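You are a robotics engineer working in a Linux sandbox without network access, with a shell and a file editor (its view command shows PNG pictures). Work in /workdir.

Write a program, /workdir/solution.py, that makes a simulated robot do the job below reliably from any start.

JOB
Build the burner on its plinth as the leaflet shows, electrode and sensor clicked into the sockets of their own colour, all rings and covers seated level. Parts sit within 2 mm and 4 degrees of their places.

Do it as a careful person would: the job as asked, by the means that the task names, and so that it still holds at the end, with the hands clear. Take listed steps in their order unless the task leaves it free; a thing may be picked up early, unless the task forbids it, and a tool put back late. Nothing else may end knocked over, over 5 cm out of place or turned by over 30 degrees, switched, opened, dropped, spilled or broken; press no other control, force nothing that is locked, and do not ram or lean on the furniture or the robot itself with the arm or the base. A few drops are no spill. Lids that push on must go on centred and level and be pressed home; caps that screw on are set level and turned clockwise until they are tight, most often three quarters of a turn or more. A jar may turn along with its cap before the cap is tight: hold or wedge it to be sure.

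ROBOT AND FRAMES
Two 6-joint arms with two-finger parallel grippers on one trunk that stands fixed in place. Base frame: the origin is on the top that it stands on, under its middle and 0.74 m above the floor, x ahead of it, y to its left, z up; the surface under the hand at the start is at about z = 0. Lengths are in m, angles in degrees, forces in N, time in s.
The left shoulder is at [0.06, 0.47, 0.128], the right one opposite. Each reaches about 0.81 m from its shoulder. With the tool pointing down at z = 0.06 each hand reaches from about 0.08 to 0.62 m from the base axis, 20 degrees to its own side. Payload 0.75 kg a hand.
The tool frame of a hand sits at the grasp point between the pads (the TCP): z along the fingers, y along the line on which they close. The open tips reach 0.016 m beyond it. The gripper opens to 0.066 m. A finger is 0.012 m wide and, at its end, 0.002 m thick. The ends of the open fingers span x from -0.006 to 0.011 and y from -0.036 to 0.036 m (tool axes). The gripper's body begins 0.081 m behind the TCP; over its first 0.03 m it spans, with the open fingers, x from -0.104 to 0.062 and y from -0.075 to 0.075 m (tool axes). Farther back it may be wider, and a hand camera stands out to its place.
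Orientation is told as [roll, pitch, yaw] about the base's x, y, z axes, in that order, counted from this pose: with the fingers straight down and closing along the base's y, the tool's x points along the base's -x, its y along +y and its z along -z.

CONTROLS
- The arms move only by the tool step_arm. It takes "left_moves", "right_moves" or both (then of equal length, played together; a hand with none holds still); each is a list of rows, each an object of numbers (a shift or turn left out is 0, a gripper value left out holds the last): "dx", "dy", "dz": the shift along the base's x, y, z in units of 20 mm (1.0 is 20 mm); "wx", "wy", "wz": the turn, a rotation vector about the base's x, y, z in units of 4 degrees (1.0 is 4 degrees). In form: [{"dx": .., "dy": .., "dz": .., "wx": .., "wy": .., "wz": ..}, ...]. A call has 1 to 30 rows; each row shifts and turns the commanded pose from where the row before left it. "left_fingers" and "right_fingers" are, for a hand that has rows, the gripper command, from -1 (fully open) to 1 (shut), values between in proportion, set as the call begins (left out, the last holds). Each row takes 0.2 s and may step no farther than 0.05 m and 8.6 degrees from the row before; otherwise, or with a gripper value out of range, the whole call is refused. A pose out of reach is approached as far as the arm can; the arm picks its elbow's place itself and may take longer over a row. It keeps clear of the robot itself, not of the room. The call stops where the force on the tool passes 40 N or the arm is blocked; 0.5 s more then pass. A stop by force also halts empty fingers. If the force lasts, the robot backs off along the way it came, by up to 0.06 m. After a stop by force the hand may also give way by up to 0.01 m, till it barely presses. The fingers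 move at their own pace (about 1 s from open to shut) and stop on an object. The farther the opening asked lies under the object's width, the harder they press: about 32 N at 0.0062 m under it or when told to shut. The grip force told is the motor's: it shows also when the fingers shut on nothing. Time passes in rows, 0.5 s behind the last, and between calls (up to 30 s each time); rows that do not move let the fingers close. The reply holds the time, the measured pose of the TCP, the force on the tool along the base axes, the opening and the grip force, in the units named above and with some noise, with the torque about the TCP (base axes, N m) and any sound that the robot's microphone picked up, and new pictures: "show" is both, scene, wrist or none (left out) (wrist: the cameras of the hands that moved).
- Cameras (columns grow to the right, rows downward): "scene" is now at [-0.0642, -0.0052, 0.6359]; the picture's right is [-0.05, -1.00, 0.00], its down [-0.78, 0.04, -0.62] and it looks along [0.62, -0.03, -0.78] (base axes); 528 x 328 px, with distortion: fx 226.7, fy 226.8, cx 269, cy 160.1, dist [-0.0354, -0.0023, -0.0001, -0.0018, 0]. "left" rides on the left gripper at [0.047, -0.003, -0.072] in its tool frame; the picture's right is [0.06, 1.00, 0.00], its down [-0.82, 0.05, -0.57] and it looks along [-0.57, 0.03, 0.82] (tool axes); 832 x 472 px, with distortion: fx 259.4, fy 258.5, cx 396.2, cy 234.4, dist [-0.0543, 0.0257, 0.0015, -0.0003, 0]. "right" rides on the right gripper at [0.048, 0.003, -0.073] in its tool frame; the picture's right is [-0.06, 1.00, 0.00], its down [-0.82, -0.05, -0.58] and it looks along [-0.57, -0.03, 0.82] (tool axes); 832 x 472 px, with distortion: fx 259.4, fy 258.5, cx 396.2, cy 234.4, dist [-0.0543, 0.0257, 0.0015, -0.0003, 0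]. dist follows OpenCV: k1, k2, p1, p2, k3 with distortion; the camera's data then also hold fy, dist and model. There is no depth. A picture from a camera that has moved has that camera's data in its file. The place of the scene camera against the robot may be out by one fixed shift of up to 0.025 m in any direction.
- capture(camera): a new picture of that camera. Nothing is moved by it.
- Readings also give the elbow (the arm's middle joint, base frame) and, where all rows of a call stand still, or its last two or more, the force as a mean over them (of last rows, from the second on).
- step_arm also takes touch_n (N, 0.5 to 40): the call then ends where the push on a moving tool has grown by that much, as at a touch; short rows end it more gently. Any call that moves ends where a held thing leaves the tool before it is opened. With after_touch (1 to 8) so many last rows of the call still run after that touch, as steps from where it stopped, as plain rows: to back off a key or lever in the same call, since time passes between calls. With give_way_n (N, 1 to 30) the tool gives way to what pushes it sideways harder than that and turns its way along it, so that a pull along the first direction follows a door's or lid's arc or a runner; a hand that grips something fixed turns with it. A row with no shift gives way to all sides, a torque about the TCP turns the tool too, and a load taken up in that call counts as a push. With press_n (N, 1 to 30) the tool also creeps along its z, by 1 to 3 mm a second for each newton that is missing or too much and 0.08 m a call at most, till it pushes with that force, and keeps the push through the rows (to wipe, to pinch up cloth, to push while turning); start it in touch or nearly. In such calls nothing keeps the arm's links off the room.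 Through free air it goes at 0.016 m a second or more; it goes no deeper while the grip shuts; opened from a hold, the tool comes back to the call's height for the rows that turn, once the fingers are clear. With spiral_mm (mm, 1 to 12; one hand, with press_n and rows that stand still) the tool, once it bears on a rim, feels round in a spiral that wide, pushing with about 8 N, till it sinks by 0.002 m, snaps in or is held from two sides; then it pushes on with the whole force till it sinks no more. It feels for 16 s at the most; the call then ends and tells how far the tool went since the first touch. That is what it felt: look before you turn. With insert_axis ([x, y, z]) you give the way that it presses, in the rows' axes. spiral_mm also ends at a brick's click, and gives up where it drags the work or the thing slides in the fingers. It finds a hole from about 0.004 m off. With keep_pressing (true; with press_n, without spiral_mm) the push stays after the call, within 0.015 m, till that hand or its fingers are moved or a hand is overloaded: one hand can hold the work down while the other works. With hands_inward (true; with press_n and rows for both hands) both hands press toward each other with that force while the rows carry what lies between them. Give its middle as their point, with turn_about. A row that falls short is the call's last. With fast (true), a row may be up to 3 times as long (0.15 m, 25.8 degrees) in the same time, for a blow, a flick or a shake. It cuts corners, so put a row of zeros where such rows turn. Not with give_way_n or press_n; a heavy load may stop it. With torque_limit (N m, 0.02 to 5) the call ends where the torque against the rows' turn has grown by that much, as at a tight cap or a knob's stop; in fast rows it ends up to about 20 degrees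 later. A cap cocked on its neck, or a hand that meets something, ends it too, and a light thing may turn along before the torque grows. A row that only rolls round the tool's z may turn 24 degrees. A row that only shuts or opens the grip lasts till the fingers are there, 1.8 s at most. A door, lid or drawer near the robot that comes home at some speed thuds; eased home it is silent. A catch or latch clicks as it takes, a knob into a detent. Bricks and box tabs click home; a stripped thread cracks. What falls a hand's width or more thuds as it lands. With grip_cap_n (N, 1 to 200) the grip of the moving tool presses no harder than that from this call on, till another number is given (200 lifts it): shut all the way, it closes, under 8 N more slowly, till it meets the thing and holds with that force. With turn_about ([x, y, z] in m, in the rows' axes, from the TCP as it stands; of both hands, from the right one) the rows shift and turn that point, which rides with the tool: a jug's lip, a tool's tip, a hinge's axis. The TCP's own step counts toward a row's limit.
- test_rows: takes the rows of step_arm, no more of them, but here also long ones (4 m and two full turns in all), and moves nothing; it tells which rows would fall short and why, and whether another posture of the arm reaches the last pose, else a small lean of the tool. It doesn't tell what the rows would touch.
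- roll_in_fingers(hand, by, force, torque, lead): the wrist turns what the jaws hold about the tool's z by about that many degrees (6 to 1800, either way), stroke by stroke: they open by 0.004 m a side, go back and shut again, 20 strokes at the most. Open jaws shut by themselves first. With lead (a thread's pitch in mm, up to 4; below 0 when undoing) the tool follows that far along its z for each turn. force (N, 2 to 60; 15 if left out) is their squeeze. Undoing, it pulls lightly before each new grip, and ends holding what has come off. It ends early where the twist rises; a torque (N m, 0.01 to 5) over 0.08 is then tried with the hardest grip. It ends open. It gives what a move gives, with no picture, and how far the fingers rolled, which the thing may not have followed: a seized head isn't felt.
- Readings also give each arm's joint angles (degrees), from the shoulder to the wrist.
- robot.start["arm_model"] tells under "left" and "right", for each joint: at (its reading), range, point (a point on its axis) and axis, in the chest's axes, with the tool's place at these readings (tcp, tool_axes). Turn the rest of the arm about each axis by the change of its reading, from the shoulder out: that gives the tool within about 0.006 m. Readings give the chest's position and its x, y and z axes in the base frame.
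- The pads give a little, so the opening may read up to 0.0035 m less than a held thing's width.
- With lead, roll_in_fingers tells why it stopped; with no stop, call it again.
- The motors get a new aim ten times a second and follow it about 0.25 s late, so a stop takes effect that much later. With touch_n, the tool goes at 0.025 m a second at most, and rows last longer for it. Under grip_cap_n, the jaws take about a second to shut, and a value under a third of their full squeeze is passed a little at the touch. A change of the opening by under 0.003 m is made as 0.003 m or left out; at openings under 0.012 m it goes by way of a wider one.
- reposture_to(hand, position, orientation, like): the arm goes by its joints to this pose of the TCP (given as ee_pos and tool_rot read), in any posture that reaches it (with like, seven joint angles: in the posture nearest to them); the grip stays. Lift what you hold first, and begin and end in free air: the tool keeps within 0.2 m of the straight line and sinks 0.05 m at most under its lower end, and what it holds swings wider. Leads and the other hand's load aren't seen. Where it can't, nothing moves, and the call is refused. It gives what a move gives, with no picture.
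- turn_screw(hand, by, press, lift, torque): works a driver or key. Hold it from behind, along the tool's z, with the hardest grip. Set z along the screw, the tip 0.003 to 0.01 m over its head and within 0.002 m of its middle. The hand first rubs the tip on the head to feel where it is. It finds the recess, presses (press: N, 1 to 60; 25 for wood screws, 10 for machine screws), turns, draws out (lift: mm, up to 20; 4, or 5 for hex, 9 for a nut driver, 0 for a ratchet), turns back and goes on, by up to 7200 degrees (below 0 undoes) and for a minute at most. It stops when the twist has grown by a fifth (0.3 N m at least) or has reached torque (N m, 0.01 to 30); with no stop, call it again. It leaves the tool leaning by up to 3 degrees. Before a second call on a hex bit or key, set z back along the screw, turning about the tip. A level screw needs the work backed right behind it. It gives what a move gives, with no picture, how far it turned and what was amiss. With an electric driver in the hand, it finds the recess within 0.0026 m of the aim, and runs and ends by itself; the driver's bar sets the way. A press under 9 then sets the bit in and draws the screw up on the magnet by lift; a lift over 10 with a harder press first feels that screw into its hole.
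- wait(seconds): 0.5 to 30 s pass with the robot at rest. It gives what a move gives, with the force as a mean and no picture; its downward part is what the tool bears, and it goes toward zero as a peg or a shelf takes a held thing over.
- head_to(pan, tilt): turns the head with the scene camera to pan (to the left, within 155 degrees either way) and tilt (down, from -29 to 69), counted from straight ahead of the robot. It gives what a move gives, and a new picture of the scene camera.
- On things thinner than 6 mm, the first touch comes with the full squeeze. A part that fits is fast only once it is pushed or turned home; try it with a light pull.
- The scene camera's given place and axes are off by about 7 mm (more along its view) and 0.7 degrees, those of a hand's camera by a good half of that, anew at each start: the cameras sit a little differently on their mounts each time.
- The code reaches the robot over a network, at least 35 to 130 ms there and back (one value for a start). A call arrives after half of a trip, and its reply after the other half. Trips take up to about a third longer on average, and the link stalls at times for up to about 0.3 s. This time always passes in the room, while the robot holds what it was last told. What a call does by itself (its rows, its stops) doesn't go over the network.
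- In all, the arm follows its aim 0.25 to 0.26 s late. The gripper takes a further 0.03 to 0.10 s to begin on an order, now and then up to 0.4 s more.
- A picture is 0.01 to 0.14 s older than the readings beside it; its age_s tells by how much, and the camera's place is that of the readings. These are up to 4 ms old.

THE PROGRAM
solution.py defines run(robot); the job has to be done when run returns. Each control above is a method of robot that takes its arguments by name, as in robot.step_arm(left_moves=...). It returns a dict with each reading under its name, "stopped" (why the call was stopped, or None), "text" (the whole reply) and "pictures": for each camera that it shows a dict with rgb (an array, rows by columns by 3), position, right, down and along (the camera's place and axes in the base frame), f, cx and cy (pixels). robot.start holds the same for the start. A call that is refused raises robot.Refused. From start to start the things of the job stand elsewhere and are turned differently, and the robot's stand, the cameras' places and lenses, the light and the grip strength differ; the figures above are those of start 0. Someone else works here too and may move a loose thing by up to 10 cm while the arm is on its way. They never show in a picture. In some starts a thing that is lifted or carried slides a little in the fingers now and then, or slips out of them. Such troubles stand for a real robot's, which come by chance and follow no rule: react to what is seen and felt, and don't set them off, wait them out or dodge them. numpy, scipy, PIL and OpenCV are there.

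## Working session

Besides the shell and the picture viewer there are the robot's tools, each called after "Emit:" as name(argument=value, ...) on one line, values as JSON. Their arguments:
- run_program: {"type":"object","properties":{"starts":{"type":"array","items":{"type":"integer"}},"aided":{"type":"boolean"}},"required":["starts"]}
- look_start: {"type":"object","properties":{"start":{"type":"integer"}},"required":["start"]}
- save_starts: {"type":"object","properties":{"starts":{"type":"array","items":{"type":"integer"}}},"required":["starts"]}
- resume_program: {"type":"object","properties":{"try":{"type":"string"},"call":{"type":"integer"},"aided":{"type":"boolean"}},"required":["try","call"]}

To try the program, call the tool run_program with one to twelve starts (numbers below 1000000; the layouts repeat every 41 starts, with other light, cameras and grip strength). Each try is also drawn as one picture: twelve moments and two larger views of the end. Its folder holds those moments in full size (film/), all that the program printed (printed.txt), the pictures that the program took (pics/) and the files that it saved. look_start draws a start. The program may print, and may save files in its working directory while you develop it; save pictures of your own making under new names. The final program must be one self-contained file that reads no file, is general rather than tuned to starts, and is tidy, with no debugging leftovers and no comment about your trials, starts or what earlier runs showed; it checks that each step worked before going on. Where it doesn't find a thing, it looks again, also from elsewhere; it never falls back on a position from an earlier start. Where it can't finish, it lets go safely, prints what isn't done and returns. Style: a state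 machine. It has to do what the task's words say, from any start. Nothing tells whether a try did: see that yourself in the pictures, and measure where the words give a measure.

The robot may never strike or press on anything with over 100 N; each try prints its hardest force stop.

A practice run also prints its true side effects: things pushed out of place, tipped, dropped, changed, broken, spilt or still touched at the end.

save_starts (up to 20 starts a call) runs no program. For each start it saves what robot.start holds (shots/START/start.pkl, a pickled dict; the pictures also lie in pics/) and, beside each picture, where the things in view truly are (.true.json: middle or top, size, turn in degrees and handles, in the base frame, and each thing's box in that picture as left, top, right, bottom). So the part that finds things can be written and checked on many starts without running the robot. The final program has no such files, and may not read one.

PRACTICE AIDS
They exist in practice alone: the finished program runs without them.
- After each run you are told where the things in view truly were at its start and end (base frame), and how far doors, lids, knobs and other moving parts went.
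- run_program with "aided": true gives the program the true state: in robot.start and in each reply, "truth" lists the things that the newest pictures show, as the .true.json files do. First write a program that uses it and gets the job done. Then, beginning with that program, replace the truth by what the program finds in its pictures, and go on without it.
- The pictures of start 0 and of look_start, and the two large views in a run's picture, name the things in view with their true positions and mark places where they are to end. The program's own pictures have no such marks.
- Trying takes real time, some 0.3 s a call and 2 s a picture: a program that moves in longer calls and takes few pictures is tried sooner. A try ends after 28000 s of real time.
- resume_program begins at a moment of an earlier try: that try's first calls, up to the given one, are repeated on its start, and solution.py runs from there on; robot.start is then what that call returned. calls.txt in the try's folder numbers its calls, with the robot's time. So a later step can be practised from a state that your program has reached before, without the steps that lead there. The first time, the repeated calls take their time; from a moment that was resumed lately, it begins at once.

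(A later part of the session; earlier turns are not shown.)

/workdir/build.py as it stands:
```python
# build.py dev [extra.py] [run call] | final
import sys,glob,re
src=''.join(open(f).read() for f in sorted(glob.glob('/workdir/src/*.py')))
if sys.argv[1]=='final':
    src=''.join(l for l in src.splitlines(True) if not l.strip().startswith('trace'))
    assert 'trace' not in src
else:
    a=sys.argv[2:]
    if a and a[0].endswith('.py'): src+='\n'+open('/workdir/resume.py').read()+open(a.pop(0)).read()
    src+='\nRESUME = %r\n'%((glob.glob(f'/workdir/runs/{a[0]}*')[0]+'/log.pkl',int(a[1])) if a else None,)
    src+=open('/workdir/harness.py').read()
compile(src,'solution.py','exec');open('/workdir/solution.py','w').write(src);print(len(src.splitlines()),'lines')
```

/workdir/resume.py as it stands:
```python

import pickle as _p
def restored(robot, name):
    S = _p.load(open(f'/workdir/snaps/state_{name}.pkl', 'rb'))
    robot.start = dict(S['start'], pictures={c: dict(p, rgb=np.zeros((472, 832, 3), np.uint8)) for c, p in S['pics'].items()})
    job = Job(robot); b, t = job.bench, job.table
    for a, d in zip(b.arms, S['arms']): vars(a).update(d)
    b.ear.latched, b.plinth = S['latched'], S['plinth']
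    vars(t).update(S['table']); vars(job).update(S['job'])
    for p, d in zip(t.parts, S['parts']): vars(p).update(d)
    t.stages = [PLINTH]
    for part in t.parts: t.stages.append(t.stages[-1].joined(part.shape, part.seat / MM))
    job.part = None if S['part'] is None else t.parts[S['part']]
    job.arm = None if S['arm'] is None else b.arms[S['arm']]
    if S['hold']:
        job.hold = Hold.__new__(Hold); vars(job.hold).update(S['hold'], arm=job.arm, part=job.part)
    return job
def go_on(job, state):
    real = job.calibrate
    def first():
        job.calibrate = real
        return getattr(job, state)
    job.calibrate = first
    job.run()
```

Emit:
run_program(starts=[85,86,87,88,89,90,91,92,93,94,95,96])

```text
start 85: the program ran to its end; ended at 739 s after 547 calls; force stops 0; side effects: none; picture: runs/031_start85/film.png
truly, at the start (base frame, m): burner plinth middle [0.3, -0.02, 0.023], turned -90.0 degrees; mixing tube middle [0.155, -0.019, 0.017], turned 30.0 degrees; spoked burner head middle [0.462, 0.286, 0.023], turned -7.0 degrees; brass flame ring middle [0.289, 0.401, 0.019], turned 132.0 degrees; black cover ring middle [0.385, -0.296, 0.019], turned -179.0 degrees; small brass crown middle [0.207, -0.434, 0.022], turned 33.0 degrees; small black cover middle [0.244, -0.223, 0.02], turned 78.0 degrees; spark electrode middle [0.419, -0.378, 0.036], turned -89.0 degrees; flame sensor middle [0.359, -0.379, 0.036], turned -89.0 degrees; burner ring board middle [0.34, 0.26, 0.006], turned -90.0 degrees; burner parts board middle [0.322, -0.295, 0.012], turned -89.0 degrees; burner leaflet middle [0.618, -0.029, 0.133], turned -91.0 degrees
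truly, at the end (base frame, m): burner plinth middle [0.3, -0.02, 0.023], turned -90.0 degrees; spoked burner head middle [0.3, -0.02, 0.05], turned -90.0 degrees; brass flame ring middle [0.3, -0.02, 0.062], turned 75.0 degrees; black cover ring middle [0.299, -0.02, 0.07], turned -128.0 degrees; small brass crown middle [0.3, -0.02, 0.065], turned 73.0 degrees; small black cover middle [0.3, -0.02, 0.076], turned 83.0 degrees; spark electrode middle [0.3, 0.012, 0.056], turned -39.0 degrees; flame sensor middle [0.332, -0.02, 0.056], turned -78.0 degrees; burner parts board middle [0.322, -0.295, 0.012], turned -89.0 degrees; burner ring board middle [0.34, 0.26, 0.006], turned -90.0 degrees; teal t-shirt middle [0.245, -0.648, 0.022], its own corners (two of the hem, then the upper outer ends) [[0.268, -0.699, 0.003], [0.239, -0.644, 0.002], [0.307, -0.616, 0.001], [0.13, -0.692, 0.001]], the middle of its top edge [0.21, -0.603, 0.002], 22% lying open
black cover: it does not sit well
The burner is built.

start 86: the program ran to its end; ended at 744 s after 578 calls; force stops 0; side effects: none; picture: runs/031_start86/film.png
truly, at the start (base frame, m): burner plinth middle [0.259, -0.072, 0.023], turned -78.0 degrees; mixing tube middle [0.158, 0.109, 0.017], turned 173.0 degrees; spoked burner head middle [0.371, 0.142, 0.023], turned 0.0 degrees; brass flame ring middle [0.3, 0.275, 0.019], turned -90.0 degrees; black cover ring middle [0.405, -0.29, 0.019], turned -90.0 degrees; small brass crown middle [0.321, -0.471, 0.022], turned -77.0 degrees; small black cover middle [0.263, -0.314, 0.02], turned -147.0 degrees; spark electrode middle [0.435, -0.435, 0.036], turned -90.0 degrees; flame sensor middle [0.375, -0.435, 0.036], turned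 -90.0 degrees; burner parts board middle [0.34, -0.35, 0.012], turned -90.0 degrees; burner ring board middle [0.34, 0.21, 0.006], turned -90.0 degrees; teal t-shirt middle [0.246, -0.698, 0.022], its own corners (two of the hem, then the upper outer ends) [[0.269, -0.748, 0.003], [0.24, -0.694, 0.002], [0.307, -0.665, 0.001], [0.131, -0.742, 0.001]], the middle of its top edge [0.21, -0.653, 0.002], 22% lying open
truly, at the end (base frame, m): burner plinth middle [0.259, -0.072, 0.023], turned -78.0 degrees; mixing tube middle [0.259, -0.072, 0.05], turned -141.0 degrees; spoked burner head middle [0.259, -0.072, 0.05], turned -77.0 degrees; brass flame ring middle [0.259, -0.072, 0.062], turned -80.0 degrees; black cover ring middle [0.259, -0.072, 0.07], turned -56.0 degrees; small brass crown middle [0.259, -0.073, 0.065], turned -19.0 degrees; small black cover middle [0.259, -0.072, 0.076], turned -129.0 degrees; spark electrode middle [0.252, -0.04, 0.056], turned -42.0 degrees; flame sensor middle [0.291, -0.065, 0.056], turned -41.0 degrees; burner parts board middle [0.34, -0.35, 0.012], turned -90.0 degrees; burner ring board middle [0.34, 0.21, 0.006], turned -90.0 degrees; teal t-shirt middle [0.246, -0.698, 0.022], its own corners (two of the hem, then the upper outer ends) [[0.269, -0.748, 0.003], [0.24, -0.694, 0.002], [0.307, -0.665, 0.001], [0.131, -0.742, 0.001]], the middle of its top edge [0.21, -0.653, 0.002], 22% lying open
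spark electrode: it does not go home
spark electrode: it does not go home
The burner is built.

start 87: the program ran to its end; ended at 703 s after 513 calls; force stops 0; side effects: none; picture: runs/031_start87/film.png
truly, at the start (base frame, m): burner plinth middle [0.3, -0.02, 0.023], turned -90.0 degrees; mixing tube middle [0.173, 0.07, 0.017], turned -178.0 degrees; spoked burner head middle [0.47, 0.296, 0.023], turned 84.0 degrees; brass flame ring middle [0.294, 0.387, 0.019], turned 119.0 degrees; black cover ring middle [0.416, -0.292, 0.019], turned 93.0 degrees; small brass crown middle [0.3, -0.361, 0.022], turned 38.0 degrees; small black cover middle [0.191, -0.226, 0.02], turned 134.0 degrees; spark electrode middle [0.435, -0.385, 0.036], turned -90.0 degrees; flame sensor middle [0.375, -0.385, 0.036], turned -90.0 degrees; burner parts board middle [0.34, -0.3, 0.012], turned -90.0 degrees; burner leaflet middle [0.605, -0.02, 0.133], turned -90.0 degrees; burner ring board middle [0.33, 0.28, 0.006], turned -89.0 degrees; teal t-shirt middle [0.245, -0.648, 0.022], its own corners (two of the hem, then the upper outer ends) [[0.268, -0.699, 0.003], [0.239, -0.644, 0.002], [0.307, -0.616, 0.001], [0.13, -0.692, 0.001]], the middle of its top edge [0.21, -0.603, 0.002], 22% lying open
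truly, at the end (base frame, m): burner plinth middle [0.3, -0.02, 0.023], turned -90.0 degrees; mixing tube middle [0.3, -0.02, 0.05], turned 82.0 degrees; spoked burner head middle [0.301, -0.02, 0.05], turned -89.0 degrees; brass flame ring middle [0.301, -0.021, 0.062], turned 56.0 degrees; black cover ring middle [0.3, -0.021, 0.07], turned 145.0 degrees; small brass crown middle [0.3, -0.02, 0.065], turned 63.0 degrees; small black cover middle [0.3, -0.021, 0.076], turned 128.0 degrees; spark electrode middle [0.3, 0.012, 0.056], turned -41.0 degrees; flame sensor middle [0.333, -0.02, 0.056], turned -43.0 degrees; burner parts board middle [0.34, -0.3, 0.012], turned -90.0 degrees; burner ring board middle [0.33, 0.28, 0.006], turned -89.0 degrees; teal t-shirt middle [0.245, -0.648, 0.022], its own corners (two of the hem, then the upper outer ends) [[0.268, -0.699, 0.003], [0.239, -0.644, 0.002], [0.307, -0.616, 0.001], [0.13, -0.692, 0.001]], the middle of its top edge [0.21, -0.603, 0.002], 22% lying open
The burner is built.

start 88: the program ran to its end; ended at 760 s after 528 calls; force stops 0; side effects: none; picture: runs/031_start88/film.png
truly, at the start (base frame, m): burner plinth middle [0.303, -0.061, 0.023], turned -91.0 degrees; mixing tube middle [0.212, 0.082, 0.029], turned -157.0 degrees; spoked burner head middle [0.41, 0.15, 0.023], turned -50.0 degrees; brass flame ring middle [0.324, 0.361, 0.018], turned -21.0 degrees; black cover ring middle [0.344, -0.333, 0.019], turned 94.0 degrees; small brass crown middle [0.397, -0.506, 0.016], turned -146.0 degrees; small black cover middle [0.169, -0.291, 0.01], turned -62.0 degrees; spark electrode middle [0.433, -0.428, 0.036], turned -90.0 degrees; flame sensor middle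 [0.373, -0.428, 0.036], turned -90.0 degrees; burner parts board middle [0.338, -0.344, 0.012], turned -90.0 degrees; burner ring board middle [0.34, 0.21, 0.006], turned -90.0 degrees; teal t-shirt middle [0.245, -0.698, 0.022], its own corners (two of the hem, then the upper outer ends) [[0.268, -0.749, 0.003], [0.239, -0.694, 0.002], [0.307, -0.666, 0.001], [0.13, -0.742, 0.001]], the middle of its top edge [0.21, -0.653, 0.002], 22% lying open; burner leaflet middle [0.617, -0.116, 0.133], turned -88.0 degrees
truly, at the end (base frame, m): burner plinth middle [0.303, -0.061, 0.023], turned -91.0 degrees; mixing tube middle [0.303, -0.061, 0.05], turned 177.0 degrees; spoked burner head middle [0.303, -0.061, 0.05], turned -91.0 degrees; brass flame ring middle [0.304, -0.06, 0.062], turned -133.0 degrees; black cover ring middle [0.304, -0.061, 0.07], turned 118.0 degrees; small brass crown middle [0.303, -0.061, 0.065], turned -48.0 degrees; small black cover middle [0.303, -0.061, 0.076], turned 176.0 degrees; spark electrode middle [0.304, -0.028, 0.056], turned -51.0 degrees; flame sensor middle [0.335, -0.061, 0.056], turned -47.0 degrees; burner parts board middle [0.337, -0.344, 0.012], turned -90.0 degrees; burner ring board middle [0.34, 0.21, 0.006], turned -90.0 degrees; teal t-shirt middle [0.245, -0.698, 0.022], its own corners (two of the hem, then the upper outer ends) [[0.268, -0.749, 0.003], [0.239, -0.694, 0.002], [0.307, -0.666, 0.001], [0.13, -0.742, 0.001]], the middle of its top edge [0.21, -0.653, 0.002], 22% lying open
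spoked head: it is not where it was seen
The burner is built.

start 89: the program ran to its end; ended at 757 s after 567 calls; force stops 0; side effects: none; picture: runs/031_start89/film.png
truly, at the start (base frame, m): burner plinth middle [0.3, -0.02, 0.023], turned -90.0 degrees; mixing tube middle [0.15, 0.17, 0.017], turned -3.0 degrees; spoked burner head middle [0.322, 0.233, 0.023], turned 107.0 degrees; brass flame ring middle [0.267, 0.408, 0.019], turned -131.0 degrees; black cover ring middle [0.403, -0.266, 0.019], turned -170.0 degrees; small brass crown middle [0.432, -0.484, 0.01], turned 84.0 degrees; small black cover middle [0.159, -0.216, 0.008], turned -156.0 degrees; spark electrode middle [0.435, -0.385, 0.036], turned -90.0 degrees; flame sensor middle [0.375, -0.385, 0.036], turned -90.0 degrees; burner parts board middle [0.34, -0.3, 0.012], turned -90.0 degrees; burner ring board middle [0.322, 0.265, 0.006], turned -92.0 degrees; burner leaflet middle [0.615, -0.067, 0.133], turned -91.0 degrees
truly, at the end (base frame, m): burner plinth middle [0.299, -0.019, 0.023], turned -89.0 degrees; mixing tube middle [0.299, -0.02, 0.05], turned 32.0 degrees; spoked burner head middle [0.299, -0.02, 0.05], turned -88.0 degrees; brass flame ring middle [0.299, -0.02, 0.062], turned 170.0 degrees; black cover ring middle [0.299, -0.02, 0.07], turned -135.0 degrees; small brass crown middle [0.3, -0.019, 0.065], turned 133.0 degrees; small black cover middle [0.3, -0.019, 0.076], turned -131.0 degrees; spark electrode middle [0.298, 0.013, 0.056], turned 16.0 degrees; flame sensor middle [0.331, -0.019, 0.056], turned -72.0 degrees; burner parts board middle [0.34, -0.3, 0.012], turned -90.0 degrees; burner ring board middle [0.322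, 0.265, 0.006], turned -92.0 degrees; teal t-shirt middle [0.245, -0.648, 0.022], its own corners (two of the hem, then the upper outer ends) [[0.268, -0.699, 0.003], [0.239, -0.644, 0.002], [0.307, -0.616, 0.001], [0.13, -0.692, 0.001]], the middle of its top edge [0.21, -0.603, 0.002], 22% lying open
The burner is built.

start 90: the program ran to its end; ended at 840 s after 618 calls; force stops 0; side effects: none; picture: runs/031_start90/film.png
truly, at the start (base frame, m): burner plinth middle [0.346, -0.026, 0.023], turned 171.0 degrees; mixing tube middle [0.151, -0.056, 0.017], turned 65.0 degrees; spoked burner head middle [0.41, 0.2, 0.023], turned -50.0 degrees; brass flame ring middle [0.364, 0.39, 0.019], turned -31.0 degrees; black cover ring middle [0.401, -0.265, 0.019], turned 2.0 degrees; small brass crown middle [0.294, -0.44, 0.022], turned -9.0 degrees; small black cover middle [0.253, -0.263, 0.02], turned 136.0 degrees; spark electrode middle [0.435, -0.385, 0.036], turned -90.0 degrees; flame sensor middle [0.375, -0.385, 0.036], turned -90.0 degrees; burner parts board middle [0.34, -0.3, 0.012], turned -90.0 degrees; burner ring board middle [0.34, 0.26, 0.006], turned -90.0 degrees; burner leaflet middle [0.611, -0.014, 0.133], turned -90.0 degrees; teal t-shirt middle [0.246, -0.648, 0.022], its own corners (two of the hem, then the upper outer ends) [[0.269, -0.698, 0.003], [0.24, -0.644, 0.002], [0.307, -0.615, 0.001], [0.131, -0.692, 0.001]], the middle of its top edge [0.21, -0.603, 0.002], 22% lying open
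truly, at the end (base frame, m): burner plinth middle [0.346, -0.026, 0.023], turned 171.0 degrees; mixing tube middle [0.346, -0.026, 0.05], turned -19.0 degrees; spoked burner head middle [0.346, -0.026, 0.05], turned 171.0 degrees; brass flame ring middle [0.346, -0.025, 0.062], turned -42.0 degrees; black cover ring middle [0.346, -0.025, 0.07], turned -4.0 degrees; small brass crown middle [0.346, -0.027, 0.065], turned 91.0 degrees; small black cover middle [0.346, -0.027, 0.076], turned 127.0 degrees; spark electrode middle [0.378, -0.031, 0.056], turned -56.0 degrees; flame sensor middle [0.341, -0.058, 0.056], turned -49.0 degrees; burner parts board middle [0.339, -0.3, 0.012], turned -90.0 degrees; burner ring board middle [0.34, 0.26, 0.006], turned -90.0 degrees; teal t-shirt middle [0.246, -0.648, 0.022], its own corners (two of the hem, then the upper outer ends) [[0.269, -0.698, 0.003], [0.24, -0.644, 0.002], [0.307, -0.615, 0.001], [0.131, -0.692, 0.001]], the middle of its top edge [0.21, -0.603, 0.002], 22% lying open
black ring: it is not where it was seen
brass crown: the arm was stopped on its way
The burner is built.

start 91: the program ran to its end; ended at 695 s after 518 calls; force stops 0; side effects: none; picture: runs/031_start91/film.png
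truly, at the start (base frame, m): burner plinth middle [0.305, -0.024, 0.023], turned -87.0 degrees; mixing tube middle [0.234, 0.166, 0.029], turned 86.0 degrees; spoked burner head middle [0.395, 0.207, 0.023], turned -54.0 degrees; brass flame ring middle [0.316, 0.387, 0.019], turned 177.0 degrees; black cover ring middle [0.383, -0.265, 0.019], turned 162.0 degrees; small brass crown middle [0.248, -0.442, 0.022], turned -73.0 degrees; small black cover middle [0.149, -0.272, 0.008], turned -41.0 degrees; spark electrode middle [0.435, -0.385, 0.036], turned -90.0 degrees; flame sensor middle [0.375, -0.385, 0.036], turned -90.0 degrees; burner parts board middle [0.34, -0.3, 0.012], turned -90.0 degrees; burner ring board middle [0.329, 0.271, 0.006], turned -94.0 degrees; burner leaflet middle [0.622, -0.015, 0.133], turned -90.0 degrees; teal t-shirt middle [0.245, -0.648, 0.022], its own corners (two of the hem, then the upper outer ends) [[0.268, -0.699, 0.003], [0.239, -0.644, 0.002], [0.307, -0.616, 0.001], [0.13, -0.692, 0.001]], the middle of its top edge [0.21, -0.603, 0.002], 22% lying open
truly, at the end (base frame, m): burner plinth middle [0.305, -0.024, 0.023], turned -87.0 degrees; mixing tube middle [0.305, -0.024, 0.05], turned 107.0 degrees; spoked burner head middle [0.305, -0.024, 0.05], turned -87.0 degrees; brass flame ring middle [0.305, -0.023, 0.062], turned 119.0 degrees; black cover ring middle [0.305, -0.024, 0.07], turned 177.0 degrees; small brass crown middle [0.304, -0.024, 0.065], turned -38.0 degrees; small black cover middle [0.304, -0.025, 0.076], turned -31.0 degrees; spark electrode middle [0.303, 0.008, 0.056], turned -50.0 degrees; flame sensor middle [0.337, -0.023, 0.056], turned -50.0 degrees; burner parts board middle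 [0.34, -0.3, 0.012], turned -90.0 degrees; burner ring board middle [0.329, 0.271, 0.006], turned -94.0 degrees; teal t-shirt middle [0.245, -0.648, 0.022], its own corners (two of the hem, then the upper outer ends) [[0.268, -0.699, 0.003], [0.239, -0.644, 0.002], [0.307, -0.616, 0.001], [0.13, -0.692, 0.001]], the middle of its top edge [0.21, -0.603, 0.002], 22% lying open
The burner is built.

start 92: the program ran to its end; ended at 677 s after 499 calls; force stops 0; side effects: none; picture: runs/031_start92/film.png
truly, at the start (base frame, m): burner plinth middle [0.34, -0.022, 0.023], turned 171.0 degrees; mixing tube middle [0.249, 0.148, 0.029], turned 171.0 degrees; spoked burner head middle [0.41, 0.2, 0.023], turned -50.0 degrees; brass flame ring middle [0.3, 0.325, 0.019], turned -90.0 degrees; black cover ring middle [0.405, -0.24, 0.019], turned -90.0 degrees; small brass crown middle [0.272, -0.348, 0.022], turned 73.0 degrees; small black cover middle [0.207, -0.23, 0.02], turned 164.0 degrees; spark electrode middle [0.435, -0.385, 0.036], turned -90.0 degrees; flame sensor middle [0.375, -0.385, 0.036], turned -90.0 degrees; burner parts board middle [0.34, -0.3, 0.012], turned -90.0 degrees; burner leaflet middle [0.618, -0.034, 0.133], turned -90.0 degrees; burner ring board middle [0.34, 0.26, 0.006], turned -90.0 degrees; teal t-shirt middle [0.245, -0.648, 0.022], its own corners (two of the hem, then the upper outer ends) [[0.268, -0.699, 0.003], [0.239, -0.644, 0.002], [0.307, -0.616, 0.001], [0.13, -0.692, 0.001]], the middle of its top edge [0.21, -0.603, 0.002], 22% lying open
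truly, at the end (base frame, m): burner plinth middle [0.34, -0.023, 0.023], turned 171.0 degrees; mixing tube middle [0.34, -0.022, 0.05], turned 166.0 degrees; spoked burner head middle [0.34, -0.022, 0.05], turned 171.0 degrees; brass flame ring middle [0.339, -0.022, 0.062], turned -93.0 degrees; black cover ring middle [0.34, -0.023, 0.07], turned -52.0 degrees; small brass crown middle [0.34, -0.023, 0.065], turned 88.0 degrees; small black cover middle [0.34, -0.023, 0.076], turned 159.0 degrees; spark electrode middle [0.372, -0.028, 0.056], turned -85.0 degrees; flame sensor middle [0.335, -0.055, 0.056], turned -36.0 degrees; burner parts board middle [0.34, -0.3, 0.012], turned -90.0 degrees; burner ring board middle [0.34, 0.26, 0.006], turned -90.0 degrees; teal t-shirt middle [0.245, -0.648, 0.022], its own corners (two of the hem, then the upper outer ends) [[0.268, -0.699, 0.003], [0.239, -0.644, 0.002], [0.307, -0.616, 0.001], [0.13, -0.692, 0.001]], the middle of its top edge [0.21, -0.603, 0.002], 22% lying open
The burner is built.

start 93: the program ran to its end; ended at 694 s after 525 calls; force stops 0; side effects: none; picture: runs/031_start93/film.png
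truly, at the start (base frame, m): burner plinth middle [0.218, -0.011, 0.023], turned 174.0 degrees; mixing tube middle [0.15, 0.166, 0.017], turned -126.0 degrees; spoked burner head middle [0.304, 0.202, 0.023], turned -150.0 degrees; brass flame ring middle [0.315, 0.379, 0.019], turned -112.0 degrees; black cover ring middle [0.405, -0.24, 0.019], turned -90.0 degrees; small brass crown middle [0.313, -0.369, 0.022], turned 28.0 degrees; small black cover middle [0.15, -0.258, 0.008], turned 139.0 degrees; spark electrode middle [0.435, -0.385, 0.036], turned -90.0 degrees; flame sensor middle [0.375, -0.385, 0.036], turned -90.0 degrees; burner ring board middle [0.34, 0.26, 0.006], turned -90.0 degrees; burner parts board middle [0.34, -0.3, 0.012], turned -90.0 degrees; teal t-shirt middle [0.246, -0.648, 0.022], its own corners (two of the hem, then the upper outer ends) [[0.269, -0.698, 0.003], [0.24, -0.644, 0.002], [0.307, -0.615, 0.001], [0.131, -0.692, 0.001]], the middle of its top edge [0.21, -0.603, 0.002], 22% lying open
truly, at the end (base frame, m): burner plinth middle [0.218, -0.011, 0.023], turned 174.0 degrees; mixing tube middle [0.218, -0.012, 0.05], turned -111.0 degrees; spoked burner head middle [0.218, -0.012, 0.05], turned 174.0 degrees; brass flame ring middle [0.218, -0.011, 0.062], turned -147.0 degrees; black cover ring middle [0.217, -0.012, 0.07], turned -69.0 degrees; small brass crown middle [0.218, -0.012, 0.065], turned 70.0 degrees; small black cover middle [0.218, -0.012, 0.076], turned 172.0 degrees; spark electrode middle [0.25, -0.015, 0.056], turned -87.0 degrees; flame sensor middle [0.215, -0.044, 0.056], turned -36.0 degrees; burner parts board middle [0.34, -0.3, 0.012], turned -90.0 degrees; burner ring board middle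 [0.34, 0.26, 0.006], turned -90.0 degrees; teal t-shirt middle [0.246, -0.648, 0.022], its own corners (two of the hem, then the upper outer ends) [[0.269, -0.698, 0.003], [0.24, -0.644, 0.002], [0.307, -0.615, 0.001], [0.131, -0.692, 0.001]], the middle of its top edge [0.21, -0.603, 0.002], 22% lying open
mixing tube: it does not go home
The burner is built.

start 94: the program ran to its end; ended at 705 s after 493 calls; force stops 0; side effects: none; picture: runs/031_start94/film.png
truly, at the start (base frame, m): burner plinth middle [0.305, -0.013, 0.023], turned -89.0 degrees; mixing tube middle [0.171, 0.027, 0.017], turned -166.0 degrees; spoked burner head middle [0.458, 0.29, 0.023], turned 85.0 degrees; brass flame ring middle [0.295, 0.349, 0.019], turned -94.0 degrees; black cover ring middle [0.409, -0.263, 0.019], turned 164.0 degrees; small brass crown middle [0.292, -0.334, 0.022], turned 162.0 degrees; small black cover middle [0.242, -0.223, 0.02], turned -100.0 degrees; spark electrode middle [0.435, -0.385, 0.036], turned -90.0 degrees; flame sensor middle [0.375, -0.385, 0.036], turned -90.0 degrees; burner parts board middle [0.34, -0.3, 0.012], turned -90.0 degrees; burner leaflet middle [0.614, -0.012, 0.133], turned -91.0 degrees; burner ring board middle [0.331, 0.281, 0.006], turned -94.0 degrees; teal t-shirt middle [0.245, -0.648, 0.022], its own corners (two of the hem, then the upper outer ends) [[0.268, -0.699, 0.003], [0.239, -0.644, 0.002], [0.307, -0.616, 0.001], [0.13, -0.692, 0.001]], the middle of its top edge [0.21, -0.603, 0.002], 22% lying open
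truly, at the end (base frame, m): burner plinth middle [0.305, -0.013, 0.023], turned -89.0 degrees; mixing tube middle [0.305, -0.013, 0.05], turned 103.0 degrees; spoked burner head middle [0.306, -0.013, 0.05], turned -90.0 degrees; brass flame ring middle [0.306, -0.013, 0.062], turned -135.0 degrees; black cover ring middle [0.305, -0.013, 0.07], turned -157.0 degrees; small brass crown middle [0.306, -0.013, 0.065], turned -166.0 degrees; small black cover middle [0.306, -0.013, 0.076], turned -105.0 degrees; spark electrode middle [0.305, 0.019, 0.056], turned -41.0 degrees; flame sensor middle [0.338, -0.013, 0.056], turned -54.0 degrees; burner parts board middle [0.34, -0.3, 0.012], turned -90.0 degrees; burner ring board middle [0.331, 0.281, 0.006], turned -94.0 degrees; teal t-shirt middle [0.245, -0.648, 0.022], its own corners (two of the hem, then the upper outer ends) [[0.268, -0.699, 0.003], [0.239, -0.644, 0.002], [0.307, -0.616, 0.001], [0.13, -0.692, 0.001]], the middle of its top edge [0.21, -0.603, 0.002], 22% lying open
The burner is built.

start 95: the program ran to its end; ended at 692 s after 517 calls; force stops 0; side effects: none; picture: runs/031_start95/film.png
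truly, at the start (base frame, m): burner plinth middle [0.222, -0.079, 0.023], turned -94.0 degrees; mixing tube middle [0.215, 0.091, 0.029], turned -31.0 degrees; spoked burner head middle [0.383, 0.153, 0.023], turned -55.0 degrees; brass flame ring middle [0.267, 0.348, 0.019], turned -66.0 degrees; black cover ring middle [0.405, -0.29, 0.019], turned -90.0 degrees; small brass crown middle [0.293, -0.365, 0.022], turned 101.0 degrees; small black cover middle [0.195, -0.297, 0.02], turned -124.0 degrees; spark electrode middle [0.435, -0.435, 0.036], turned -90.0 degrees; flame sensor middle [0.375, -0.435, 0.036], turned -90.0 degrees; burner parts board middle [0.34, -0.35, 0.012], turned -90.0 degrees; burner ring board middle [0.318, 0.219, 0.006], turned -95.0 degrees; teal t-shirt middle [0.245, -0.698, 0.022], its own corners (two of the hem, then the upper outer ends) [[0.268, -0.749, 0.003], [0.239, -0.694, 0.002], [0.307, -0.666, 0.001], [0.13, -0.742, 0.001]], the middle of its top edge [0.21, -0.653, 0.002], 22% lying open
truly, at the end (base frame, m): burner plinth middle [0.222, -0.079, 0.023], turned -94.0 degrees; mixing tube middle [0.222, -0.08, 0.05], turned -77.0 degrees; spoked burner head middle [0.222, -0.08, 0.05], turned -94.0 degrees; brass flame ring middle [0.222, -0.081, 0.062], turned -20.0 degrees; black cover ring middle [0.222, -0.08, 0.07], turned -67.0 degrees; small brass crown middle [0.222, -0.08, 0.065], turned 125.0 degrees; small black cover middle [0.222, -0.081, 0.076], turned -123.0 degrees; spark electrode middle [0.224, -0.047, 0.056], turned -33.0 degrees; flame sensor middle [0.254, -0.082, 0.056], turned -39.0 degrees; burner parts board middle [0.34, -0.35, 0.012], turned -90.0 degrees; burner ring board middle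 [0.318, 0.219, 0.006], turned -95.0 degrees; teal t-shirt middle [0.245, -0.698, 0.022], its own corners (two of the hem, then the upper outer ends) [[0.268, -0.749, 0.003], [0.239, -0.694, 0.002], [0.307, -0.666, 0.001], [0.13, -0.742, 0.001]], the middle of its top edge [0.21, -0.653, 0.002], 22% lying open
The burner is built.

start 96: the program ran to its end; ended at 745 s after 513 calls; force stops 0; side effects: none; picture: runs/031_start96/film.png
truly, at the start (base frame, m): burner plinth middle [0.3, -0.12, 0.023], turned -90.0 degrees; mixing tube middle [0.147, -0.18, 0.017], turned -159.0 degrees; spoked burner head middle [0.351, 0.097, 0.023], turned -158.0 degrees; brass flame ring middle [0.285, 0.32, 0.018], turned 127.0 degrees; black cover ring middle [0.382, -0.337, 0.019], turned -2.0 degrees; small brass crown middle [0.208, -0.49, 0.022], turned -57.0 degrees; small black cover middle [0.198, -0.337, 0.02], turned 24.0 degrees; spark electrode middle [0.435, -0.485, 0.036], turned -90.0 degrees; flame sensor middle [0.375, -0.485, 0.036], turned -90.0 degrees; burner parts board middle [0.34, -0.4, 0.012], turned -90.0 degrees; burner ring board middle [0.31, 0.166, 0.006], turned -94.0 degrees
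truly, at the end (base frame, m): burner plinth middle [0.3, -0.12, 0.023], turned -90.0 degrees; mixing tube middle [0.3, -0.12, 0.05], turned 179.0 degrees; spoked burner head middle [0.3, -0.12, 0.05], turned -90.0 degrees; brass flame ring middle [0.301, -0.119, 0.062], turned -22.0 degrees; black cover ring middle [0.3, -0.12, 0.07], turned 37.0 degrees; small brass crown middle [0.299, -0.121, 0.065], turned 5.0 degrees; small black cover middle [0.299, -0.121, 0.076], turned 43.0 degrees; spark electrode middle [0.3, -0.088, 0.056], turned -18.0 degrees; flame sensor middle [0.332, -0.12, 0.056], turned -40.0 degrees; burner parts board middle [0.34, -0.4, 0.012], turned -90.0 degrees; burner ring board middle [0.31, 0.166, 0.006], turned -94.0 degrees; teal t-shirt middle [0.245, -0.748, 0.022], its own corners (two of the hem, then the upper outer ends) [[0.268, -0.799, 0.003], [0.239, -0.744, 0.002], [0.307, -0.716, 0.001], [0.13, -0.792, 0.001]], the middle of its top edge [0.21, -0.703, 0.002], 22% lying open
The burner is built.
```

```bash
cd /workdir; cp -r src src_v31; python3 build.py final; cp solution.py final_v31.py; cat nt.sh; for s in 85 86 88 90 93; do echo "#### $s"; grep -n SETBACK runs/031_start$s/notes.txt; done
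```

```text
1777 lines
#!/bin/bash
# nt.sh run start first last [regex]
awk -v a=$3 -v b=$4 '$1+0>=a && $1+0<=b && $0 !~ /^ /' runs/$(printf %03d $1)_start$2/notes.txt | grep -E "${5:-.}" | grep -vE "${6:-^$}" | sed -E 's/ +/ /g; s/\[ /[/g; s/ \]/]/g' | cut -c1-${W:-210}
#### 85
490:506 687.5 SETBACK it does not sit well
#### 86
132:138 213.3 SETBACK it does not go home
156:170 243.7 SETBACK it does not go home
#### 88
266:243 362.1 SETBACK it is not where it was seen
#### 90
364:387 535.2 SETBACK it is not where it was seen
440:481 667.3 SETBACK the arm was stopped on its way
#### 93
264:254 355.0 SETBACK it does not go home
```

```bash
cd /workdir; echo 85; ./nt.sh 31 85 490 512 . 'swing|plans|seats'; echo 86; ./nt.sh 31 86 85 190 . 'swing|plans|seats'; echo 90; ./nt.sh 31 90 470 492 . 'plans|seats'
```

```text
85
491 673.2 sink [0.77, 0.55] [-0.5 -3.6 4.3]
491 673.2 sunk [0.3 1.1 -0.1][0.37 0.1 0.09]
492 673.9 hold 0.39 43 [-0.6 -0.1 -0.4][0.05 -1.41 -0.] slid 0.5 [-1.8 -0. 1.4][0.08 -5.17 -0.01]
492 673.9 plinth 0.59 181 [0.1 0.3 -0.1][0.03 -0.11 -0.02]
492 673.9 in [-0.9 2. -1.9][2.44 3.65 0.13]
492 673.9 == centre black cover
496 677.3 steer (1.0, 3.2) 34 (1.0, 3.2) 4 (1.2, 2.8) 4 (0.7, 2.8) [-0.1 0.7 -0.][-3.11 2.01 -0.13]
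496 677.3 == release black cover
497 678.3 relaxed [0.6 0.1 -1.4][2.07 3.23 0.09] [7.9 14.7 3.4]
498 679.3 grip 0.063 0.063
498 679.3 let go [0.9 0.4 -1.4][2.17 3.22 0.1] [4.4 7.2 -0.9]
500 682.0 == verify black cover
506 687.5 plinth 0.52 756 [-0.3 -0.4 0.3][-0.09 0.22 0.05]
506 687.5 verify 0.53 [0.28 0.21] [2. -0.8 -0.5][-1.26 -1.37 -0.] level 0.5 [1.751 -0.567 -0.509]
506 687.5 SETBACK it does not sit well
506 687.5 == grasp black cover
86
85 160.2 hover -3.6 0 drag 1.2
91 164.7 steer (1.8, 0.1) 34 (1.0, 0.6) 34 (1.1, 0.5) 34 (0.8, 0.5) 3 (1.3, 0.6) 3 (0.2, 0.5) [-0. 0.2 0.][0.21 0.59 -0.41]
91 164.7 reach [0.9 0.3 4.4][0.28 -0.06 -0.41] landing [2.079 0.151 3.592]
93 168.8 hover -0.0 0 drag 1.2
93 168.8 reach [-0.5 0.1 0.][0.03 -0.73 0.03] landing [-0.451 0.1 0.032]
94 170.0 grip 0 0.0087
94 170.0 == lift spark electrode
97 173.7 hold 0.41 63 [-0.7 -0. -0.3][0.03 0.21 -0.] slid 0.44 [-0.5 -0. -1.1][0.12 -0.47 -0.01]
97 173.7 == bring spark electrode
100 178.7 hold 0.26 64 [-0.6 -0.1 -0.2][-0.18 0.52 0.02] slid 0.44 [-2.7 -0.2 3.2][-0.49 1.02 0.05]
100 178.7 plinth 0.6 494 [0.3 -0. 0.][-0.01 -0.02 0.09]
100 178.7 == align spark electrode
104 182.8 hover 0.3 2 drag 1.3
106 184.3 hold 0.44 65 [0.2 0. -0.][0.41 0.51 -0.05] slid 0.42 [3.9 0.2 -0.2][0.17 6.25 -0.03]
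106 184.3 plinth 0.56 502 [-0.2 -0.3 0.4][-0.09 -0.06 -0.11]
113 190.0 steer (1.4, 0.3) 4 (0.4, 0.3) 3 (0.9, 0.5) 3 (1.6, 0.3) 34 (1.0, 0.5) 3 (0.9, 0.5) 3 (1.1, 0.2) 3 (0.4, 0.4) [-0.4 0. 0.][0.07 0.55 -0.6]
114 190.8 hold 0.38 65 [0.4 0.1 0.][0.27 0.67 -0.03] slid 0.42 [-0.3 0.1 3.1][-0.02 3.29 0.]
114 190.8 plinth 0.56 494 [-0. -0.2 -0.1][0.01 0.01 -0.02]
114 190.8 aligned [-1.1 1.1 15.9][0.88 0.49 0.66]
114 190.8 == insert spark electrode
117 195.3 sink [1.15, 0.21, 0.04] [-2.9 -3.1 12.9]
117 195.3 sunk [0.7 0.9 5.2][0.21 -0.74 0.69]
118 196.0 hold 0.32 55 [0.3 0.1 -0.][0.29 0.55 -0.03] slid 0.37 [0.3 0.1 1.9][0.07 3.02 -0.01]
118 196.0 plinth 0.56 424 [0.1 0.2 0.1][0. -0.01 -0.04]
118 196.0 in [0.8 0.8 5.2][0.3 -0.67 0.75]
133 207.8 stir failed 0.25
134 208.6 sink [0.0] [-0.6 0.2 12.6]
134 208.6 sunk [-0.3 1.1 3.8][0.15 -0.52 0.73]
135 209.3 hold 0.21 55 [0.1 0.1 0.][0.25 0.19 -0.03] slid 0.38 [2.3 0.1 -2.2][0.28 6.27 -0.05]
135 209.3 plinth 0.54 442 [0. 0.1 0.1][0.02 -0.02 -0.]
135 209.3 in [1.8 -0. 5.5][-2.88 -5.39 0.7]
135 209.3 == withdraw spark electrode
138 213.3 hold 0.24 70 [-0.5 -0. -0.3][0.08 0.67 -0.02] slid 0.42 [-1.2 -0.1 0.1][-0.55 -3.04 0.11]
138 213.3 plinth 0.62 405 [-0.1 0. -0.4][-0.07 0.08 0.08]
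138 213.3 SETBACK it does not go home
138 213.3 == align spark electrode
141 217.1 hover 0.5 1 drag 1.03
143 218.6 hold 0.39 67 [0.4 0.1 0.1][0.06 1.11 -0.01] slid 0.52 [4.8 -0. 0.3][-0.02 12.61 0.]
143 218.6 plinth 0.54 484 [-0.1 -0.2 0.4][0.08 -0.04 -0.08]
145 220.4 steer (5.1, 9.6) 4 (0.8, 8.6) 5 (0.9, 8.6) [-0.6 -0.6 -0.][10.2 -4.48 2.82]
146 221.1 hold 0.34 74 [0.5 -0.2 0.][-0.11 0.68 0.05] slid 0.33 [-3.8 -0. 2.8][0.17 -5.01 -0.06]
146 221.1 plinth 0.54 475 [0.3 -0. -0.1][-0.04 -0.02 0.04]
146 221.1 aligned [-1.4 1.4 16.3][-6.37 -8.67 -2.85]
146 221.1 == insert spark electrode
149 225.8 sink [0.84, 0.62, 0.0] [-5.4 -11.1 8.2]
149 225.8 sunk [-1.2 0.4 4.4][-7.08 -9.53 -3.01]
150 226.5 hold 0.31 57 [-0. 0.1 -0.][0.22 -0.13 -0.09] slid 0.39 [-3.1 0.1 -1.5][0.51 -9.06 -0.16]
150 226.5 plinth 0.53 448 [-0.2 0. -0.1][-0.01 -0. -0.]
150 226.5 in [-1.8 0.6 4.7][-6.31 -9.06 -2.95]
165 238.2 stir failed 0.23
166 239.0 sink [-0.0] [0.7 3.6 13.2]
166 239.0 sunk [-2.9 1.5 4.1][-6.26 -8.98 -2.87]
167 239.7 hold 0.24 58 [0. -0.1 0.][-0.22 -0.08 0.09] slid 0.32 [-4.9 0. 2.2][0.09 -6.93 -0.03]
167 239.7 plinth 0.54 459 [-0.1 0. 0.2][0.05 -0.03 -0.]
167 239.7 in [-7.1 4.8 2.6][-2.6 -3.27 -2.83]
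167 239.7 == withdraw spark electrode
170 243.7 hold 0.29 70 [-0.3 0.1 -0.1][-0.22 -0.7 0.06] slid 0.42 [-1.7 -0. 2.3][-0.31 0.04 0.08]
170 243.7 plinth 0.59 381 [0.2 -0.2 -0.4][-0.11 0.07 -0.03]
170 243.7 SETBACK it does not go home
170 243.7 == align spark electrode
173 248.0 hover 0.8 1 drag 1.33
175 249.5 hold 0.31 71 [-0.1 -0. -0.1][-0.08 0.17 0.02] slid 0.41 [5.8 0.2 -1.5][-0.59 15.54 0.25]
175 249.5 plinth 0.55 491 [-0. 0.1 0.2][0.08 -0.05 0.03]
176 250.7 steer (7.2, 12.1) 45 (0.5, 10.7) [0.2 -0.4 0.][12.69 -5.78 1.29]
177 251.4 hold 0.36 73 [-0.2 -0.1 -0.1][0.04 1.11 -0.03] slid 0.43 [-5.6 -0. 1.2][0.1 -11.26 -0.05]
177 251.4 plinth 0.55 519 [-0.1 -0. 0.1][0. 0.01 -0.01]
177 251.4 aligned [-1.9 1.2 18.5][-8.19 -11.13 -1.48]
177 251.4 == insert spark electrode
180 256.3 sink [1.25, 1.03, 0.05] [-2.3 -3.1 6.8]
180 256.3 sunk [-1.2 1.4 -0.3][-9.13 -12.35 -1.65]
181 257.1 hold 0.24 56 [-0. 0. -0.][-0.02 0.07 0.01] slid 0.16 [-0.9 -0.2 -8.6][0.08 5.72 -0.05]
181 257.1 plinth 0.54 440 [0.1 0.1 0.1][0.04 -0.02 -0.02]
181 257.1 in [-1.2 1.1 -0.7][-8.66 -11.56 -1.62]
181 257.1 == centre spark electrode
181 257.1 == release spark electrode
182 258.4 relaxed [-1.4 1.6 -0.4][-8.53 -11.5 -1.66] [3. 4.4 1.1]
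183 260.2 grip 0.0242 0.0237
183 260.2 let go [-1.8 2.2 -0.1][-8.31 -11.5 -1.62] [-1.2 -3.3 -1.1]
185 263.8 == verify spark electrode
90
470 651.7 inspect 0.49 [0.61 0.67] [0.534 4.485 8.068] [0.294 -0.441 0.012] 0.7
470 651.7 == grasp brass crown
472 655.5 swing right [1.1 -0.2 1.4][-0.13 0.04 -0.25] q [7. -19. 136. 0. 60. 9.]
475 659.1 last look 0.44 0.49 [0.63 0.6] [0.1 -0.1 0.2][-0.06 0.12 -0.]
478 662.3 hover 0.1 1 drag 1.4
478 662.3 reach [0.7 -0.7 -0.1][0.33 -0.12 -0.07] landing [-0.262 -0.478 -1.454]
479 664.0 grip 0 0.0426
479 664.0 == lift brass crown
481 667.3 !! stopped in row 5 (right hand): the held thing left the tool; the commanded pose is now the measured one []
481 667.3 SETBACK the arm was stopped on its way
481 667.3 == survey brass crown
484 670.9 swing right [-0.1 0.7 -0.8][-0.1 0.6 0.08] q [16. -35. 119. -0. 93. 18.]
486 673.9 swing left [0.1 1.8 5.6][-0.89 0.32 -0.19] q [57. 4. 81. 12. 104. 59.]
489 677.0 swing left [4.3 0.3 -5.5][0.52 0.07 0.12] q [45. -24. 107. 8. 103. 46.]
492 679.9 swing left [-0.1 -1.3 7.8][-0.12 -0.65 0.01] q [29. -7. 93. 5. 97. 30.]
```

```bash
cd /workdir; cat sh.py; cat dv.py; cat ex17.py; python3 sh.py 31:86:97:181 6
```

```text
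# sh.py run:start:first:last ... [cols] : overlays drawn by the program between these calls
import sys,pickle,glob,numpy as np,cv2
from lg import tile,crop,ld
A=sys.argv[1:];cols=int(A.pop()) if ':' not in A[-1] else 5;W=1700//cols;ims=[];lab=[]
for spec in A:
    r,st,a,b=map(int,spec.split(':'));d=f'runs/{r:03d}_start{st}';L=ld(r,st);D=pickle.load(open(d+'/drawn.pkl','rb'))
    for call,side,pts,c,r in D:
        if a<=call<=b:
            w=2*r*1.15;sc=W/w;im=L[call][2]['pictures'][side]['rgb']
            im=np.ascontiguousarray((255*(crop(np.float32(im),*c,w,w,sc,False).clip(0,255)/255)**.65).astype(np.uint8))
            for p in pts: cv2.circle(im,tuple(int(x) for x in (p-c+w/2)*sc*16),12,(0,255,255),-1,cv2.LINE_AA,4)
            ims.append(im[::-1,::-1]);lab.append(f'{st}:{call}')
    del L
tile(ims,cols,labels=lab)
# development helpers on top of the solution's sources
import glob,pickle,json,sys,time,os
def trace(*a): pass
def trace_tint(s,t): s.tint=np.round(t,2)
FOUND=[]
def trace_search(p,s): FOUND.append((p,s))
def trace_draw(*a): pass
def trace_(*a): pass
def trace_view(v): pass
def trace_keep(*a): pass
def trace_spots(f):
    global SPOTS;SPOTS=f
for f in sorted(glob.glob('/workdir/src/*.py')): exec(compile(open(f).read(),f,'exec'))
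from lg import load,pics,tile,crop
np.set_printoptions(precision=2,suppress=True,linewidth=170)
def toolT(s,h): return pose(s[h+'_ee_pos'],Rotation.from_euler('xyz',s[h+'_tool_rot'],degrees=True).as_matrix()@FINGERS_DOWN)
def draw(view,items,centre,w,h,sc,gam=.7,rot=True):
    u,v=view.pixels(np.array(centre,float)) if len(centre)==3 else centre
    im=np.ascontiguousarray((255*(crop(view.image,u,v,w,h,sc,False).clip(0,255)/255)**gam).astype(np.uint8))
    for shape,frame in items:
        for a in view.pixels(carry(frame,view.outline(shape,frame)[0])):
            cv2.circle(im,(int((a[0]-u+w/2)*sc*16),int((a[1]-v+h/2)*sc*16)),13,(0,255,255),-1,cv2.LINE_AA,4)
    return im[::-1,::-1] if rot else im
def fmt(g): return str(np.round(g[:3]/MM,1))+str(np.round(g[3:]/DEG,2))
def truth0(i):
    T={}
    for f in glob.glob(f'/workdir/shots/{i}/pics/*.true.json'):
        for t in json.load(open(f))['things']: T[t['name']]=t
    return T
class Fake:
    def __init__(s,L): s.start=L[0][2]
def views_of(L,arms,first=0,last=10**6):
    V=[]
    for i,(n,k,o) in enumerate(L):
        if n=='step_arm' and o.get('pictures') and first<=i<=last:
            for c,p in o['pictures'].items():
                a=[a for a in arms if a.side==c][0];a.read(o);v=View(p);v.arm,v.joints,v.opening,v.call=a,a.joints,a.opening,i;a.place(v);V.append(v)
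    return V
from lg import ld
def bench(run,st,first=0,last=10**6):
    L=ld(run,st);b=Bench(Fake(L))
    f=f'/workdir/runs/{run:03d}_start{st}/cal.pkl'
    c,b.plinth=pickle.load(open(f if os.path.exists(f) else f'/workdir/cal/{run}_{st}.pkl','rb'))
    for a,x in zip(b.arms,c): a.set_errors(x[0]);a.mount=x[1]
    return b,views_of(L,b.arms,first,last),L
# practice: each pin and the tube is let fall once, somewhere on its way
def run(robot):
    job = Job(robot)
    rng = np.random.default_rng(int(abs(robot.start['left_ee_pos'][0] + robot.start['right_ee_pos'][1]) * 1e4))
    dropped = set()
    real_lift, real_choose = job.lift, job.choose
    def lift():
        part, arm = job.part, job.arm
        if part.name in dropped: return real_lift()
        dropped.add(part.name)
        start = arm.tool()
        up = job.table.travel_height() - part.frame[2, 3]
        if rng.random() < 0.6:
            arm.glide(shifted(start, UP * up * rng.uniform(0.3, 1)), 6 * MM)
        else:
            arm.glide(shifted(start, UP * up), 6 * MM)
            way = (job.bench.plinth[:3, 3] - start[:3, 3]) * (1, 1, 0) * rng.uniform(0.1, 0.9)
            arm.swing(shifted(arm.tool(), way))
        trace('DROP', part.name, job.hold.place()[:3, 3])
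        arm.grip(WIDEST)
        job.hold.check()
    def choose():
        return job.finish if job.table.parts[2].placed else real_choose()
    job.lift, job.choose = lift, choose
    job.run()
```

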